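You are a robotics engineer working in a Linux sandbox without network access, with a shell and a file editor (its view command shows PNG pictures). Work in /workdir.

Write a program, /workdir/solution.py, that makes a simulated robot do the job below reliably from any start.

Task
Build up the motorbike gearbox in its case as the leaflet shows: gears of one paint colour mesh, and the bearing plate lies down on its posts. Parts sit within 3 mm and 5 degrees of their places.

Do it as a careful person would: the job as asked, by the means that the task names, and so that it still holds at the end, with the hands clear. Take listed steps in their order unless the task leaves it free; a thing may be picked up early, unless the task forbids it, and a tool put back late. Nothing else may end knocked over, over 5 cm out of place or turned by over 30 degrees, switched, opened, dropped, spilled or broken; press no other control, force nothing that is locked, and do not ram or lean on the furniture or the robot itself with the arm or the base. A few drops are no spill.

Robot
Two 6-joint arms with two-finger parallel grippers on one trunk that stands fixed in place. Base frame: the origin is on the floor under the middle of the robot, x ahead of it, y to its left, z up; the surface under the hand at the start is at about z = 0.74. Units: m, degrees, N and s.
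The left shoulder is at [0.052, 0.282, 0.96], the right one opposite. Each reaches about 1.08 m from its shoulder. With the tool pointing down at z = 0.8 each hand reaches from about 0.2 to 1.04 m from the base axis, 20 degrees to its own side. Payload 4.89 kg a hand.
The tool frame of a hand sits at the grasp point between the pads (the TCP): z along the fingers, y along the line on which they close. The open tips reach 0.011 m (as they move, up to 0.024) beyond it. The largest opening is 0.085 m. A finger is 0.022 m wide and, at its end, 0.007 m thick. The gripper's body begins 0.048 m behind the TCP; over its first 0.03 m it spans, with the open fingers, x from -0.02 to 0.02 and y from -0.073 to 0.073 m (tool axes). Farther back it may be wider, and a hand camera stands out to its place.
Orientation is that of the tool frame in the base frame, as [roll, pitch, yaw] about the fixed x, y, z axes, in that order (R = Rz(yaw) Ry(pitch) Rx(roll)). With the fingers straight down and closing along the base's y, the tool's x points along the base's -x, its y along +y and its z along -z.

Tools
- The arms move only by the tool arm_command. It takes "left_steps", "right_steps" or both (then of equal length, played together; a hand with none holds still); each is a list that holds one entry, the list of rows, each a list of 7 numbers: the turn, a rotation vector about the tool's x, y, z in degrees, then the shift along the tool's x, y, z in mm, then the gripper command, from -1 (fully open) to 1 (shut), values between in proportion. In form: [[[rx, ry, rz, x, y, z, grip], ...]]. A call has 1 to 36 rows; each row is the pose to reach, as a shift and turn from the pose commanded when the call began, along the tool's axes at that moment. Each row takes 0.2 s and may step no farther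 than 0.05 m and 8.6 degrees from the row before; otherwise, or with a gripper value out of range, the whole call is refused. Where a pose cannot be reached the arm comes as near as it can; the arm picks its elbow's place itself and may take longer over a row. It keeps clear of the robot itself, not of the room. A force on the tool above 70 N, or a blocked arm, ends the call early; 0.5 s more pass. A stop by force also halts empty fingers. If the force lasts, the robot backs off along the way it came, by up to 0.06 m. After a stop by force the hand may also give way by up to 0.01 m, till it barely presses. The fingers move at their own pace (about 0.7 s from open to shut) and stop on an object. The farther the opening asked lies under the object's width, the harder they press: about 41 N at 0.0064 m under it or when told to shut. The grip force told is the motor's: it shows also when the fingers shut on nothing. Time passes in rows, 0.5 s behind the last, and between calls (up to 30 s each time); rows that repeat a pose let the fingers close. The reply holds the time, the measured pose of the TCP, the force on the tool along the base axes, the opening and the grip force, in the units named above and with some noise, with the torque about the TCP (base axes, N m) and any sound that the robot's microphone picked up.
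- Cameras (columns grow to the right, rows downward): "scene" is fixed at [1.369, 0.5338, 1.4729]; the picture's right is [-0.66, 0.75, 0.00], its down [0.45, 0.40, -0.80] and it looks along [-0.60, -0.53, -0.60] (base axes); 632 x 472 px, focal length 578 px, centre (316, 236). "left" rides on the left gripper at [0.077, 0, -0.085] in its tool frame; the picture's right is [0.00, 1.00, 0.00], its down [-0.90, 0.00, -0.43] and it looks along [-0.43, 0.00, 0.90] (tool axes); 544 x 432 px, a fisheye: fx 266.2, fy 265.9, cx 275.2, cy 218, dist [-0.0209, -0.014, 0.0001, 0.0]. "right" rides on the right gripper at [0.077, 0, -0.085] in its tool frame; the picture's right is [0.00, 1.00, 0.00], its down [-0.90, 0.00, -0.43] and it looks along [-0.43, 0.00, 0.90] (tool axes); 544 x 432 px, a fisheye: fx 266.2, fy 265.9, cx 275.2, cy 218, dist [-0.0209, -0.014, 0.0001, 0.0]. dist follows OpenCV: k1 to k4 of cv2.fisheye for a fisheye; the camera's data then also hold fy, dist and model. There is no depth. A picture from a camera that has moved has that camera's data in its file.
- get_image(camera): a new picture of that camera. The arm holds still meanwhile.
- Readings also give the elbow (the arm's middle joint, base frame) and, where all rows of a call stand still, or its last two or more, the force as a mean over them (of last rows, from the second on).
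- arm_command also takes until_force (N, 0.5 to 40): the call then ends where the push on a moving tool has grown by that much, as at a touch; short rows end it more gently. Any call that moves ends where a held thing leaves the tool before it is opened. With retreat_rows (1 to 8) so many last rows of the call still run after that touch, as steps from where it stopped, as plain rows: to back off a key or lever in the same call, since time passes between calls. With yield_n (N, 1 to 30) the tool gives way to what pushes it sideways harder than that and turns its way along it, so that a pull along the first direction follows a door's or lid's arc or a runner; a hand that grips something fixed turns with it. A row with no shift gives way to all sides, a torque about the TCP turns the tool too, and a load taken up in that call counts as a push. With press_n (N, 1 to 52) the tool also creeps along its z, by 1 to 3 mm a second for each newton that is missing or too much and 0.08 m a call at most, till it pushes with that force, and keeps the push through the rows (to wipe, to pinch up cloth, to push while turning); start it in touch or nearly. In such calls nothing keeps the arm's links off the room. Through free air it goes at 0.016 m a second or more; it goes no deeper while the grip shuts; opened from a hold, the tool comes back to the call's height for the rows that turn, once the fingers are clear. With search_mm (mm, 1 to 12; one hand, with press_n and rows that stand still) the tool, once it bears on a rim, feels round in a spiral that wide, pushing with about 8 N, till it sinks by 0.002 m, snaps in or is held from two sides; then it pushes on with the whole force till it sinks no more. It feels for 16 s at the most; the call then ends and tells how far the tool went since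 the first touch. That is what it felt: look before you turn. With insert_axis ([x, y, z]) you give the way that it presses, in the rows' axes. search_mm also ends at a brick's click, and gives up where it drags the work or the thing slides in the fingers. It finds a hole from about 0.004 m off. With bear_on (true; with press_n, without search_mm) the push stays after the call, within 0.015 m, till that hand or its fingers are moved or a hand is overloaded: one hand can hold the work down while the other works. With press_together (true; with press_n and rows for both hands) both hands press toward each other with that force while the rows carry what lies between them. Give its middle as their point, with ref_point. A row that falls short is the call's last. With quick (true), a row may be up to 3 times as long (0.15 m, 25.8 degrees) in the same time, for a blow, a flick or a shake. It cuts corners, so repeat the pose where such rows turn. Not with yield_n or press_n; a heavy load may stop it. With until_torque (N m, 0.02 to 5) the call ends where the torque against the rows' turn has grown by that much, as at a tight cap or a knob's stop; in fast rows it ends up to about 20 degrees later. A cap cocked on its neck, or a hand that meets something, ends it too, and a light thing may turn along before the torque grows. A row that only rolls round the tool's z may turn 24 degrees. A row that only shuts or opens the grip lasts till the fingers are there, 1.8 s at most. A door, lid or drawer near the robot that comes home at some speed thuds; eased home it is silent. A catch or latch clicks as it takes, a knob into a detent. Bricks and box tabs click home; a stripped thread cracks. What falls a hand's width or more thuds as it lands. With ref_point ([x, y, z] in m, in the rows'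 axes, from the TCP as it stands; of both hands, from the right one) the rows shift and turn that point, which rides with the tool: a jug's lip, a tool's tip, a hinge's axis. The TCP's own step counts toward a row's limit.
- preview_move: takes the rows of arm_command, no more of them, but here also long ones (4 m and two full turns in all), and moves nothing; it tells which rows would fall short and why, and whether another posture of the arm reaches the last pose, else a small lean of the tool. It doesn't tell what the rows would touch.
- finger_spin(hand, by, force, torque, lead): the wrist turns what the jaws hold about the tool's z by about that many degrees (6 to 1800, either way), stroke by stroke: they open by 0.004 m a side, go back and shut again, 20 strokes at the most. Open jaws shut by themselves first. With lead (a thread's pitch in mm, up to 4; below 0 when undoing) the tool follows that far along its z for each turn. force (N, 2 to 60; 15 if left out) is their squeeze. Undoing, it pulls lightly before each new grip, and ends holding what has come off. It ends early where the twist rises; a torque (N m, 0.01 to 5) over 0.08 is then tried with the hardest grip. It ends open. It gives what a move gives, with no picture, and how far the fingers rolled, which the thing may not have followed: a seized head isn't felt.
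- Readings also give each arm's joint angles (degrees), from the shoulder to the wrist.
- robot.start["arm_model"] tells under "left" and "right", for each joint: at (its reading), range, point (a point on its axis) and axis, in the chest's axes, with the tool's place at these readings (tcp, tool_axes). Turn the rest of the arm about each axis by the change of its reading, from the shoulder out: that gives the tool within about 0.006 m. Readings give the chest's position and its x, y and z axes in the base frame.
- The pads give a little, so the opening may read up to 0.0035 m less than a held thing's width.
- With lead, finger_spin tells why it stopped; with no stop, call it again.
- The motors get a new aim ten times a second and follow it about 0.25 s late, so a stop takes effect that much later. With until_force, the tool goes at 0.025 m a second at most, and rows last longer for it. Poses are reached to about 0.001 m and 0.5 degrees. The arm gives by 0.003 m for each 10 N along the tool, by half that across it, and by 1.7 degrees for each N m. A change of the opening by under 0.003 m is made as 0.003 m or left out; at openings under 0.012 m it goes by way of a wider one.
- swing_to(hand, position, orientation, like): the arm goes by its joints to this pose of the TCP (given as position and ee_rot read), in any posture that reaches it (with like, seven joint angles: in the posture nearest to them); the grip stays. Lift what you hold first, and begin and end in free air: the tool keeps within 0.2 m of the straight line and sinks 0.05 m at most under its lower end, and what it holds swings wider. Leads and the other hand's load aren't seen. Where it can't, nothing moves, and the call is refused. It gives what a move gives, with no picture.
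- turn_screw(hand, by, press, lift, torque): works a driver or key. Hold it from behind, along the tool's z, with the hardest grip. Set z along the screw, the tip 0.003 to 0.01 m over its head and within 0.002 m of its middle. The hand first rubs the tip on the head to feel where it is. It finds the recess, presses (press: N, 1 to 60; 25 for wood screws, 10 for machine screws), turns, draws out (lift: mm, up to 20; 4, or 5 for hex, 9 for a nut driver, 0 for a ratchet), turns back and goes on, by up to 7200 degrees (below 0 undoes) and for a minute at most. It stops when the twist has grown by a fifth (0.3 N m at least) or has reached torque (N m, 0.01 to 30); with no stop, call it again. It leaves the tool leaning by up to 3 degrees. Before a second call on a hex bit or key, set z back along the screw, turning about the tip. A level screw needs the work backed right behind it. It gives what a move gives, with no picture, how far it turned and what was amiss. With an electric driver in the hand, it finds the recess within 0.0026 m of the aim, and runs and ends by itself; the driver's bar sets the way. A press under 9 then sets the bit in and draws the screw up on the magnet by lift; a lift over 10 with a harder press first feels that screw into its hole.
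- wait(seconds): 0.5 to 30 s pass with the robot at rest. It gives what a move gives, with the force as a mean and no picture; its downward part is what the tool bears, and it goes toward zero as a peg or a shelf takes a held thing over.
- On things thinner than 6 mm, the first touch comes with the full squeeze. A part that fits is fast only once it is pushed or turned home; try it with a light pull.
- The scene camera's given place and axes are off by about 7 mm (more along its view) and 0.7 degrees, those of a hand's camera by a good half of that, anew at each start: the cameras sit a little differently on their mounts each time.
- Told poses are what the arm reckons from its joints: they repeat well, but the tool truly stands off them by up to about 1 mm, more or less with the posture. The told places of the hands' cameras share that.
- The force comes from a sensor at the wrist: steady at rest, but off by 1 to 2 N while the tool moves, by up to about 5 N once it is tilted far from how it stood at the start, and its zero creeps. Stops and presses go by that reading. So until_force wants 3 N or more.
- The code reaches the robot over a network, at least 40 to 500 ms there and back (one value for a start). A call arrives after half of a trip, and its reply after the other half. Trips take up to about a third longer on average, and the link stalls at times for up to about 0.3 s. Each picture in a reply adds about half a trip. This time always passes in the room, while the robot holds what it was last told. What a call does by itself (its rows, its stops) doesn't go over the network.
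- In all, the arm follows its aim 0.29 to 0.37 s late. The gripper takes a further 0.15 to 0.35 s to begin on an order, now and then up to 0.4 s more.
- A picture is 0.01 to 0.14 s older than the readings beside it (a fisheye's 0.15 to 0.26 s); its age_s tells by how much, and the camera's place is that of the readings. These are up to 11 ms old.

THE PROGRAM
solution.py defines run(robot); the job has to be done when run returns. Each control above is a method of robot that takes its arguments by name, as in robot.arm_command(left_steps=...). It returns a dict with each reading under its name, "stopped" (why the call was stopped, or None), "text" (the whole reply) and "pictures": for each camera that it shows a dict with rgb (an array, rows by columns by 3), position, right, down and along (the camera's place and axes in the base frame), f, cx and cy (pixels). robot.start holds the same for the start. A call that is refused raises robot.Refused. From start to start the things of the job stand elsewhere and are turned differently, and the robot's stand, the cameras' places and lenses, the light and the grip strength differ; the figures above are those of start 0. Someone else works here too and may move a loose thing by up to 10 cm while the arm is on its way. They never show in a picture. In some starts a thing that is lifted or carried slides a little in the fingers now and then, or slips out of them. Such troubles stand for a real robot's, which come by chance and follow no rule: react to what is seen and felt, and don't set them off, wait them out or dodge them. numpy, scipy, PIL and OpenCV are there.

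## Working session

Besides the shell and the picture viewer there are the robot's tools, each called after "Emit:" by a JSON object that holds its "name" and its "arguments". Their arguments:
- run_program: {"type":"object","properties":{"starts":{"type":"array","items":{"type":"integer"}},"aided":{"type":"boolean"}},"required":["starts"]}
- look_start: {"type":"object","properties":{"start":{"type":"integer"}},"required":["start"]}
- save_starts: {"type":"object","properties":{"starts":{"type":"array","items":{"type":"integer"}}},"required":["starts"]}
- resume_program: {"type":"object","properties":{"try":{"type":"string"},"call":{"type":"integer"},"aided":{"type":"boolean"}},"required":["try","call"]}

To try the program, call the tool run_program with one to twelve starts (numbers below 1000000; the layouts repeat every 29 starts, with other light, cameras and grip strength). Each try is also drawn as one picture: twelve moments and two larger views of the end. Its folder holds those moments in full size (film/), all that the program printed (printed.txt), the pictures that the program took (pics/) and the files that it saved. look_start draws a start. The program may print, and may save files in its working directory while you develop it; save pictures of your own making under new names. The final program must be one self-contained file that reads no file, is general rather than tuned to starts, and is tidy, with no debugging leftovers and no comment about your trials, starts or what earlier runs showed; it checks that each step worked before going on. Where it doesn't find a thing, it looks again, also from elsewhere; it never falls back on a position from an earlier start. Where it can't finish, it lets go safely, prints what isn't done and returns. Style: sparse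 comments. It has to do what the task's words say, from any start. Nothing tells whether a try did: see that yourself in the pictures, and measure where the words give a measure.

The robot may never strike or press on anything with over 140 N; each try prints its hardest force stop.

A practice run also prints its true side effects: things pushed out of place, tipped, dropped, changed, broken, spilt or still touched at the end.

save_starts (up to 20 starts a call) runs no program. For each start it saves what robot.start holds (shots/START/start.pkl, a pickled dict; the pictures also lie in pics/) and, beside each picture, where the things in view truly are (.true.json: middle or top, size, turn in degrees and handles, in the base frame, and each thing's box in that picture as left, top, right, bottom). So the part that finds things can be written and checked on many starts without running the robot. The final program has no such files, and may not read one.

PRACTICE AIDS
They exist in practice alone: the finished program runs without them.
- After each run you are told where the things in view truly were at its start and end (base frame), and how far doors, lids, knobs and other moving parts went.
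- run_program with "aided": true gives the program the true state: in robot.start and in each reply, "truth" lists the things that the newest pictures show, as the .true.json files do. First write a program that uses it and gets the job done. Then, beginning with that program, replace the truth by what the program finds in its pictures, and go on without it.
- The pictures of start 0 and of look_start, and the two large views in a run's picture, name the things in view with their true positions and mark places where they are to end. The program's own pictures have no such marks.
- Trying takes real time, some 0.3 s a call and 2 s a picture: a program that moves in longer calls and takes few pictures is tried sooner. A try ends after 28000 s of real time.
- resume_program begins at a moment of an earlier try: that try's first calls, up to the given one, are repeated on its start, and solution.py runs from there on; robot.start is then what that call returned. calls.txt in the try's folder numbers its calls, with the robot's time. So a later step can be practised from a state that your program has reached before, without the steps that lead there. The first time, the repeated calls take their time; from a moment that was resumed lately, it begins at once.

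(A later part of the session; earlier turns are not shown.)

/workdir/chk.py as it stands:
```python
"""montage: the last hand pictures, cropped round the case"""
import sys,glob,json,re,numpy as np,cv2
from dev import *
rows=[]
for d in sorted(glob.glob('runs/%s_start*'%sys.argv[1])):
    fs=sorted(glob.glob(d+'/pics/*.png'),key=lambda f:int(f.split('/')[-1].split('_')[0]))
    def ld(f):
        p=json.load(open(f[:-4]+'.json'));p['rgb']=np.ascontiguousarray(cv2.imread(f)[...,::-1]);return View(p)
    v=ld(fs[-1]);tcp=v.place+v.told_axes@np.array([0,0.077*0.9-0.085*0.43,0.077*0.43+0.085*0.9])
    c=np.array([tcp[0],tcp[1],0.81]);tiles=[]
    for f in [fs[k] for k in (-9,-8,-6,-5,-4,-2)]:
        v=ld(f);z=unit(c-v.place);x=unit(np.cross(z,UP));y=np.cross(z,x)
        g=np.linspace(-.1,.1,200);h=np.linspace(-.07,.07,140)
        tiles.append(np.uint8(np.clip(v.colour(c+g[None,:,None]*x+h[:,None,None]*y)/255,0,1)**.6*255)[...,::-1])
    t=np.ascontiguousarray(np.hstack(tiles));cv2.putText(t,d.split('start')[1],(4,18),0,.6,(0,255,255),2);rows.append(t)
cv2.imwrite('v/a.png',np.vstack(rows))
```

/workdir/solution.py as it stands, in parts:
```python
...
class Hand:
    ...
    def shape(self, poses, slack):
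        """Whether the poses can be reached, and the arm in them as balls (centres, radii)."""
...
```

Emit:
{"name": "run_program", "arguments": {"starts": [471537,726541,196687,476774,27814,414807,243710]}}

```text
start 471537: the program ran to its end; ended at 1016 s after 432 calls; force stops 0; side effects: none; picture: runs/055_start471537/film.png
truly, at the start (base frame, m): input shaft middle [0.776, -0.052, 0.795], turned -93.0 degrees; output shaft middle [0.721, -0.049, 0.795], turned -93.0 degrees; selector drum middle [0.872, -0.127, 0.789], turned -159.0 degrees; first input gear middle [0.474, 0.15, 0.746], turned -153.0 degrees; first output gear middle [0.472, 0.333, 0.746], turned 5.0 degrees; second input gear middle [0.765, 0.322, 0.746], turned 80.0 degrees; second output gear middle [0.847, 0.289, 0.746], turned -89.0 degrees; third input gear middle [0.794, 0.019, 0.746], turned -6.0 degrees; third output gear middle [0.639, 0.302, 0.746], turned -55.0 degrees; fourth input gear middle [0.806, 0.083, 0.746], turned 168.0 degrees; fourth output gear middle [0.83, 0.173, 0.746], turned 129.0 degrees; thrust collar middle [0.567, 0.034, 0.745], turned 153.0 degrees; case dowel middle [0.774, 0.166, 0.753], turned -175.0 degrees; thrust collar middle [0.571, 0.136, 0.745], turned 43.0 degrees; case dowel middle [0.751, 0.059, 0.759], turned -54.0 degrees; bearing plate middle [0.659, -0.187, 0.745], turned 65.0 degrees
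truly, at the end (base frame, m): selector drum middle [0.697, 0.174, 0.801], turned 107.0 degrees; first output gear middle [0.693, 0.087, 0.783], turned 2.0 degrees; second input gear middle [0.695, 0.128, 0.794], turned 79.0 degrees; second output gear middle [0.692, 0.086, 0.795], turned 179.0 degrees; third input gear middle [0.695, 0.127, 0.806], turned 51.0 degrees; third output gear middle [0.693, 0.087, 0.806], turned -58.0 degrees; fourth input gear middle [0.695, 0.128, 0.818], turned -145.0 degrees; fourth output gear middle [0.693, 0.087, 0.818], turned 136.0 degrees; thrust collar middle [0.693, 0.087, 0.829], turned 150.0 degrees; case dowel middle [0.699, 0.206, 0.837], turned 33.0 degrees; bearing plate middle [0.695, 0.122, 0.841], turned -93.0 degrees; mailer leaflet middle [0.541, -0.605, 0.873], turned 87.0 degrees; sprocket nut middle [0.594, 0.574, 0.745], turned 177.0 degrees; sprocket nut middle [0.591, 0.522, 0.745], turned 177.0 degrees; sprocket nut middle [0.588, 0.47, 0.745], turned 177.0 degrees
The gearbox is built up.

start 726541: the program ran to its end; ended at 1001 s after 445 calls; force stops 0; side effects: none; picture: runs/055_start726541/film.png
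truly, at the start (base frame, m): input shaft middle [0.867, -0.127, 0.795], turned -84.0 degrees; output shaft middle [0.813, -0.133, 0.795], turned -84.0 degrees; selector drum middle [0.891, 0.061, 0.755], turned -93.0 degrees; first input gear middle [0.695, 0.247, 0.746], turned 126.0 degrees; first output gear middle [0.831, 0.272, 0.746], turned 127.0 degrees; second input gear middle [0.893, 0.125, 0.746], turned 74.0 degrees; second output gear middle [0.806, 0.169, 0.746], turned 107.0 degrees; third input gear middle [0.604, 0.138, 0.746], turned -12.0 degrees; third output gear middle [0.633, 0.043, 0.746], turned 69.0 degrees; fourth input gear middle [0.528, 0.192, 0.746], turned 167.0 degrees; fourth output gear middle [0.698, 0.183, 0.746], turned 21.0 degrees; thrust collar middle [0.886, -0.057, 0.745], turned 77.0 degrees; case dowel middle [0.545, 0.002, 0.753], turned -156.0 degrees; thrust collar middle [0.658, -0.051, 0.745], turned 59.0 degrees; case dowel middle [0.951, -0.186, 0.753], turned -137.0 degrees; bearing plate middle [0.71, -0.25, 0.745], turned -141.0 degrees
truly, at the end (base frame, m): selector drum middle [0.765, 0.075, 0.801], turned -162.0 degrees; first input gear middle [0.77, 0.029, 0.783], turned 122.0 degrees; first output gear middle [0.775, -0.012, 0.783], turned 42.0 degrees; second input gear middle [0.77, 0.029, 0.794], turned 71.0 degrees; second output gear middle [0.774, -0.012, 0.795], turned 103.0 degrees; third input gear middle [0.77, 0.029, 0.806], turned -15.0 degrees; third output gear middle [0.775, -0.012, 0.806], turned 65.0 degrees; fourth input gear middle [0.769, 0.029, 0.818], turned 160.0 degrees; fourth output gear middle [0.775, -0.012, 0.818], turned 17.0 degrees; case dowel middle [0.761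, 0.107, 0.837], turned -160.0 degrees; thrust collar middle [0.77, 0.029, 0.829], turned 57.0 degrees; bearing plate middle [0.771, 0.023, 0.841], turned -84.0 degrees; wheel spacer middle [0.59, 0.558, 0.747], turned -84.0 degrees; sprocket nut middle [0.597, 0.453, 0.745], turned -174.0 degrees
The gearbox is built up.

start 196687: the program ran to its end; ended at 960 s after 464 calls; force stops 0; side effects: none; picture: runs/055_start196687/film.png
truly, at the start (base frame, m): input shaft middle [0.767, -0.122, 0.795], turned -99.0 degrees; output shaft middle [0.713, -0.113, 0.795], turned -99.0 degrees; selector drum middle [0.609, 0.077, 0.789], turned 139.0 degrees; first input gear middle [0.614, 0.255, 0.746], turned -30.0 degrees; first output gear middle [0.865, 0.281, 0.746], turned 14.0 degrees; second input gear middle [0.519, 0.253, 0.746], turned 135.0 degrees; second output gear middle [0.833, 0.061, 0.746], turned -161.0 degrees; third input gear middle [0.869, 0.157, 0.746], turned -97.0 degrees; third output gear middle [0.716, 0.275, 0.746], turned 105.0 degrees; fourth input gear middle [0.49, 0.144, 0.746], turned -71.0 degrees; fourth output gear middle [0.732, 0.363, 0.746], turned 91.0 degrees; thrust collar middle [0.514, 0.055, 0.745], turned 117.0 degrees; case dowel middle [0.572, 0.125, 0.753], turned -10.0 degrees; thrust collar middle [0.597, 0.017, 0.745], turned 37.0 degrees; case dowel middle [0.811, 0.159, 0.753], turned -76.0 degrees; bearing plate middle [0.652, -0.256, 0.745], turned -168.0 degrees
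truly, at the end (base frame, m): output shaft middle [0.716, 0.064, 0.801], turned -103.0 degrees; selector drum middle [0.721, 0.151, 0.801], turned 137.0 degrees; first output gear middle [0.716, 0.064, 0.783], turned -79.0 degrees; second output gear middle [0.717, 0.064, 0.795], turned 153.0 degrees; third output gear middle [0.717, 0.064, 0.806], turned 102.0 degrees; fourth input gear middle [0.719, 0.105, 0.818], turned -74.0 degrees; fourth output gear middle [0.716, 0.064, 0.818], turned 88.0 degrees; case dowel middle [0.713, 0.015, 0.837], turned -11.0 degrees; bearing plate middle [0.718, 0.099, 0.841], turned -93.0 degrees; mailer leaflet middle [0.563, -0.627, 0.873], turned 87.0 degrees; sprocket nut middle [0.618, 0.551, 0.745], turned 177.0 degrees; sprocket nut middle [0.616, 0.499, 0.745], turned 177.0 degrees
Trying again: the fingers met something on their way to the bearing plate.
The gearbox is built up.

start 476774: the program ran to its end; ended at 1012 s after 515 calls; force stops 0; side effects: none; picture: runs/055_start476774/film.png
truly, at the start (base frame, m): input shaft middle [0.734, -0.235, 0.795], turned -94.0 degrees; output shaft middle [0.679, -0.231, 0.795], turned -94.0 degrees; selector drum middle [0.588, -0.156, 0.795], turned -138.0 degrees; first input gear middle [0.775, 0.027, 0.746], turned 117.0 degrees; first output gear middle [0.716, 0.181, 0.746], turned -96.0 degrees; second input gear middle [0.533, 0.234, 0.746], turned 141.0 degrees; second output gear middle [0.462, -0.014, 0.746], turned 13.0 degrees; third input gear middle [0.904, 0.103, 0.746], turned 111.0 degrees; third output gear middle [0.617, 0.13, 0.746], turned 2.0 degrees; fourth input gear middle [0.898, 0.221, 0.746], turned 66.0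 degrees; fourth output gear middle [0.742, 0.088, 0.746], turned -174.0 degrees; thrust collar middle [0.541, 0.001, 0.745], turned 13.0 degrees; case dowel middle [0.426, -0.14, 0.753], turned 64.0 degrees; thrust collar middle [0.433, 0.053, 0.745], turned -22.0 degrees; case dowel middle [0.784, -0.182, 0.753], turned 17.0 degrees; bearing plate middle [0.562, -0.357, 0.745], turned -131.0 degrees
truly, at the end (base frame, m): input shaft middle [0.657, -0.051, 0.801], turned 12.0 degrees; output shaft middle [0.654, -0.092, 0.801], turned -99.0 degrees; selector drum middle [0.66, -0.005, 0.801], turned -142.0 degrees; first output gear middle [0.654, -0.092, 0.783], turned 62.0 degrees; second output gear middle [0.654, -0.092, 0.795], turned 9.0 degrees; third output gear middle [0.654, -0.092, 0.806], turned -4.0 degrees; fourth input gear middle [0.657, -0.051, 0.818], turned 130.0 degrees; fourth output gear middle [0.654, -0.092, 0.818], turned -179.0 degrees; thrust collar middle [0.657, -0.051, 0.829], turned 11.0 degrees; case dowel middle [0.65, -0.141, 0.837], turned 58.0 degrees; thrust collar middle [0.654, -0.092, 0.829], turned -24.0 degrees; case dowel middle [0.663, 0.027, 0.837], turned -80.0 degrees; bearing plate middle [0.656, -0.056, 0.841], turned -94.0 degrees; mailer leaflet middle [0.489, -0.781, 0.873], turned 86.0 degrees; distance sleeve middle [0.582, 0.571, 0.745], turned -94.0 degrees; wheel spacer middle [0.577, 0.501, 0.747], turned -94.0 degrees
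truly, parts that move: blue mailer right lid wing turns from 90 (shut) to 0 (open) degrees: 0 at the start, 0 to 0 on the way, 0 at the end
Trying again: the fingers met something on their way to the white output gear.
Trying again: the yellow input gear slipped out of the fingers.
Feeling for it: the blue input gear slipped out of the fingers over its place.
Trying again: the blue input gear is not home: the fingers felt -5 mm.
Feeling for it: the blue input gear slipped out of the fingers over its place.
Trying again: the blue input gear is not home: the fingers felt -5 mm.
The gearbox is built up.

start 27814: the program ran to its end; ended at 2414 s after 1239 calls; force stops 0; side effects: none; picture: runs/055_start27814/film.png
truly, at the start (base frame, m): input shaft middle [0.639, 0.077, 0.795], turned 87.0 degrees; output shaft middle [0.694, 0.074, 0.795], turned 87.0 degrees; selector drum middle [0.865, -0.112, 0.789], turned -57.0 degrees; first input gear middle [0.896, -0.011, 0.746], turned 55.0 degrees; first output gear middle [0.796, -0.335, 0.746], turned 13.0 degrees; second input gear middle [0.94, -0.357, 0.746], turned -129.0 degrees; second output gear middle [0.566, -0.236, 0.746], turned -12.0 degrees; third input gear middle [0.67, -0.331, 0.746], turned -74.0 degrees; third output gear middle [0.618, -0.146, 0.746], turned -94.0 degrees; fourth input gear middle [0.462, -0.336, 0.746], turned 78.0 degrees; fourth output gear middle [0.867, -0.248, 0.746], turned 88.0 degrees; thrust collar middle [0.742, -0.222, 0.745], turned 113.0 degrees; case dowel middle [0.641, -0.064, 0.753], turned -49.0 degrees; thrust collar middle [1.02, 0.09, 0.745], turned -19.0 degrees; case dowel middle [0.955, -0.258, 0.753], turned 122.0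 degrees; bearing plate middle [0.793, 0.205, 0.745], turned -137.0 degrees
truly, at the end (base frame, m): input shaft middle [0.743, -0.1, 0.801], turned 7.0 degrees; output shaft middle [0.748, -0.059, 0.801], turned 92.0 degrees; selector drum middle [0.737, -0.145, 0.801], turned -86.0 degrees; first input gear middle [0.743, -0.1, 0.783], turned 123.0 degrees; first output gear middle [0.748, -0.059, 0.783], turned 19.0 degrees; second input gear middle [0.743, -0.1, 0.794], turned -53.0 degrees; second output gear middle [0.748, -0.059, 0.795], turned 28.0 degrees; third input gear middle [0.742, -0.1, 0.806], turned -88.0 degrees; third output gear middle [0.748, -0.059, 0.806], turned -52.0 degrees; fourth input gear middle [0.742, -0.1, 0.818], turned 99.0 degrees; fourth output gear middle [0.748, -0.059, 0.818], turned 92.0 degrees; case dowel middle [0.753, -0.011, 0.837], turned -41.0 degrees; thrust collar middle [0.748, -0.059, 0.829], turned -34.0 degrees; bearing plate middle [0.743, -0.094, 0.841], turned 84.0 degrees; hub leaflet middle [0.389, -0.642, 0.873], turned 83.0 degrees; blue mailer front wall middle [0.46, 0.578, 0.741], turned to 0.0 degrees (shut 90.0, open 0.0)
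truly, parts that move: blue mailer front wall turns from 90 (shut) to 0 (open) degrees: 0 at the start, 0 to 0 on the way, 0 at the end
Trying again: the fingers did not get the blue input gear.
Trying again: the blue output gear slipped out of the fingers.
Trying again: the thrust collar slipped out of the fingers.
Trying again: the thrust collar slipped out of the fingers.
Feeling for it: the selector drum slipped out of the fingers over its place.
Trying again: the selector drum is not home: the fingers felt -5 mm.
Trying again: the fingers did not get the selector drum.
Trying again: the fingers did not get the selector drum.
Trying again: the fingers did not get the selector drum.
Trying again: the fingers did not get the selector drum.
Trying again: the fingers did not get the selector drum.
Trying again: the selector drum slipped out of the fingers.
Trying again: the fingers met something on their way to the selector drum.
Trying again: the fingers met something on their way to the selector drum.
Trying again: the fingers met something on their way to the selector drum.
Trying again: the fingers met something on their way to the selector drum.
Trying again: the fingers met something on their way to the selector drum.
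Trying again: the selector drum lies where the fingers cannot get at it.
The gearbox is built up.

start 414807: the program ran to its end; ended at 959 s after 478 calls; force stops 0; side effects: none; picture: runs/055_start414807/film.png
truly, at the start (base frame, m): input shaft middle [0.702, 0.057, 0.795], turned 88.0 degrees; output shaft middle [0.757, 0.055, 0.795], turned 88.0 degrees; selector drum middle [0.63, 0.001, 0.789], turned -25.0 degrees; first input gear middle [0.884, -0.115, 0.746], turned -3.0 degrees; first output gear middle [0.664, -0.107, 0.746], turned 118.0 degrees; second input gear middle [0.939, -0.151, 0.746], turned 83.0 degrees; second output gear middle [0.641, -0.203, 0.746], turned 25.0 degrees; third input gear middle [0.714, -0.305, 0.746], turned 51.0 degrees; third output gear middle [0.948, -0.076, 0.746], turned 8.0 degrees; fourth input gear middle [0.873, -0.344, 0.746], turned -84.0 degrees; fourth output gear middle [0.609, -0.327, 0.746], turned 6.0 degrees; thrust collar middle [0.961, -0.243, 0.745], turned 72.0 degrees; case dowel middle [0.65, 0.074, 0.753], turned 111.0 degrees; thrust collar middle [0.684, -0.018, 0.745], turned -1.0 degrees; case dowel middle [0.636, 0.18, 0.753], turned 122.0 degrees; bearing plate middle [0.864, 0.142, 0.745], turned -7.0 degrees
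truly, at the end (base frame, m): input shaft middle [0.786, -0.121, 0.801], turned 17.0 degrees; output shaft middle [0.787, -0.08, 0.801], turned 87.0 degrees; selector drum middle [0.786, -0.167, 0.801], turned -26.0 degrees; first input gear middle [0.786, -0.121, 0.783], turned -73.0 degrees; first output gear middle [0.787, -0.079, 0.783], turned 149.0 degrees; second input gear middle [0.787, -0.121, 0.794], turned 127.0 degrees; second output gear middle [0.787, -0.08, 0.795], turned -21.0 degrees; third input gear middle [0.786, -0.121, 0.806], turned 50.0 degrees; third output gear middle [0.787, -0.08, 0.806], turned 63.0 degrees; fourth input gear middle [0.786, -0.121, 0.818], turned -85.0 degrees; fourth output gear middle [0.787, -0.079, 0.818], turned 60.0 degrees; thrust collar middle [0.787, -0.08, 0.829], turned 136.0 degrees; case dowel middle [0.785, -0.199, 0.837], turned 122.0 degrees; bearing plate middle [0.786, -0.116, 0.841], turned 89.0 degrees; hub leaflet middle [0.49, -0.697, 0.873], turned 89.0 degrees; blue mailer front wall middle [0.436, 0.524, 0.741], turned to 0.0 degrees (shut 90.0, open 0.0)
truly, parts that move: blue mailer front wall turns from 90 (shut) to 0 (open) degrees: 0 at the start, 0 to 0 on the way, 0 at the end
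Trying again: the fingers did not get the yellow output gear.
The gearbox is built up.

start 243710: the program ran to its end; ended at 1076 s after 515 calls; force stops 0; side effects: none; picture: runs/055_start243710/film.png
truly, at the start (base frame, m): input shaft middle [0.648, 0.216, 0.795], turned 92.0 degrees; output shaft middle [0.703, 0.218, 0.795], turned 92.0 degrees; selector drum middle [0.842, -0.074, 0.789], turned -150.0 degrees; first input gear middle [0.551, -0.178, 0.746], turned 63.0 degrees; first output gear middle [0.589, 0.05, 0.746], turned 1.0 degrees; second input gear middle [1.011, -0.172, 0.746], turned 135.0 degrees; second output gear middle [0.661, -0.093, 0.746], turned 164.0 degrees; third input gear middle [0.575, -0.051, 0.746], turned -39.0 degrees; third output gear middle [0.861, -0.176, 0.746], turned 0.0 degrees; fourth input gear middle [0.581, 0.143, 0.746], turned 155.0 degrees; fourth output gear middle [0.746, -0.122, 0.746], turned 76.0 degrees; thrust collar middle [0.646, -0.016, 0.745], turned 30.0 degrees; case dowel middle [0.921, 0.084, 0.753], turned -165.0 degrees; thrust collar middle [0.87, -0.006, 0.745], turned 129.0 degrees; case dowel middle [0.678, 0.425, 0.753], turned -110.0 degrees; bearing plate middle [0.812, 0.307, 0.745], turned 12.0 degrees
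truly, at the end (base frame, m): selector drum middle [0.729, 0.014, 0.801], turned -58.0 degrees; first input gear middle [0.727, 0.06, 0.783], turned 64.0 degrees; first output gear middle [0.726, 0.101, 0.783], turned 4.0 degrees; second input gear middle [0.727, 0.06, 0.794], turned -164.0 degrees; second output gear middle [0.726, 0.101, 0.795], turned 166.0 degrees; third input gear middle [0.727, 0.059, 0.806], turned -38.0 degrees; third output gear middle [0.726, 0.101, 0.806], turned -166.0 degrees; fourth input gear middle [0.728, 0.059, 0.818], turned 155.0 degrees; fourth output gear middle [0.726, 0.101, 0.818], turned 89.0 degrees; case dowel middle [0.73, -0.019, 0.837], turned -18.0 degrees; bearing plate middle [0.727, 0.066, 0.841], turned 92.0 degrees; hub leaflet middle [0.456, -0.529, 0.873], turned 92.0 degrees; blue mailer right outer wall middle [0.438, 0.569, 0.741], turned to -0.0 degrees (shut 90.0, open 0.0); blue mailer right wall top middle [0.439, 0.536, 0.741], turned to 0.0 degrees (shut 90.0, open 0.0); blue mailer right inner wall middle [0.44, 0.504, 0.741], turned to 0.0 degrees (shut 90.0, open 0.0); blue mailer right front ear middle [0.354, 0.574, 0.741], turned to -0.0 degrees (shut 90.0, open 0.0)
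truly, parts that move: blue mailer right outer wall turns from 90 (shut) to 0 (open) degrees: -0 at the start, -0 to -0 on the way, -0 at the end; blue mailer right wall top turns from 90 (shut) to 0 (open) degrees: 0 at the start, 0 to 0 on the way, 0 at the end; blue mailer right inner wall turns from 90 (shut) to 0 (open) degrees: 0 at the start, 0 to 0 on the way, 0 at the end; blue mailer right front ear turns from 90 (shut) to 0 (open) degrees: -0 at the start, -0 to -0 on the way, -0 at the end
Trying again: the red output gear slipped out of the fingers.
The gearbox is built up.
```

```bash
cd /workdir; rm v/a.png; python chk.py 055; ls runs/055_start27814/film | tail -3 | tr '\n' ' '; python - <<'E'
import cv2,glob,numpy as np
I=cv2.imread('v/a.png')[:,200:1000];F=sorted(glob.glob('runs/055_start27814/film/*.*g'))[-2:]
R=np.vstack([cv2.resize(J,(420,int(420*J.shape[0]/J.shape[1])),interpolation=cv2.INTER_AREA) for J in map(cv2.imread,F)]);R=np.vstack([R,np.zeros((len(I)-len(R),420,3),np.uint8)])
cv2.imwrite('v/a.png',np.hstack([I,R]))
E
P="runs/049_*/printed.txt runs/050_*/printed.txt runs/055_*/printed.txt"; echo; for k in "slipped" "did not get" "met something" "built up"; do echo "$k: $(cat $P | grep -c "$k") in $(grep -l "$k" $P | wc -l)"; done; cmp solution.py runs/055_start27814/solution.py && cmp solution.py runs/049_start2001/solution.py && echo same; grep -n "#" solution.py | cut -c1-125
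```

```text
09_1568s.png 10_2038s.png 11_2414s.png 
slipped: 19 in 8
did not get: 9 in 3
met something: 8 in 4
built up: 21 in 21
same
16:# The gripper.
20:# The case, its parts and the leaflet's stand.
29:# Where a hand looks over the bench from (x, y, yaw, lean), and where it feels for a hole (mm off its aim).
964:                # A dowel stands free and, unlike a nut, is dark right out to its outline.
1720:                # A rod may have slid down in the fingers; a touch beside the hole tells how far.
```

View /workdir/v/a.png

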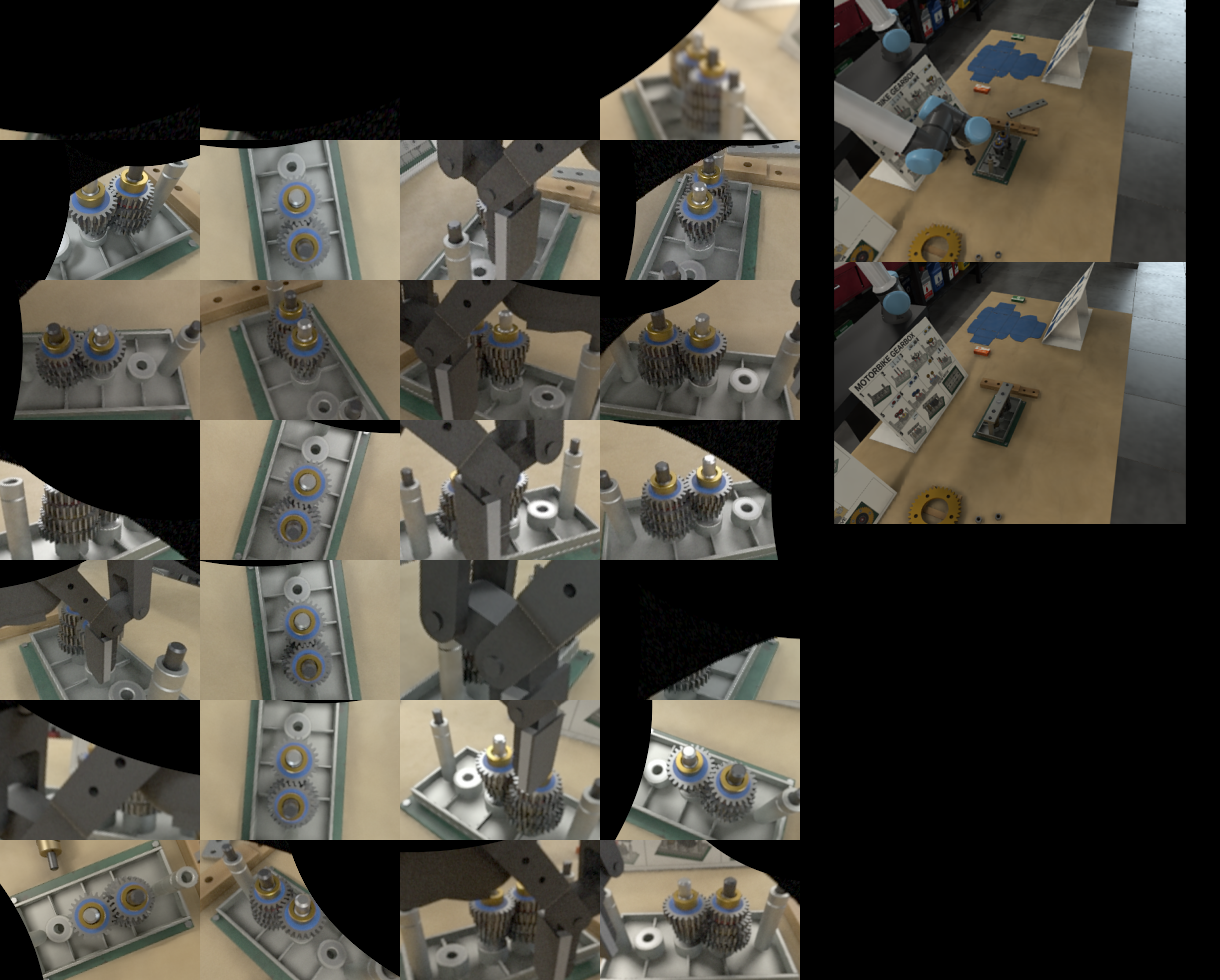

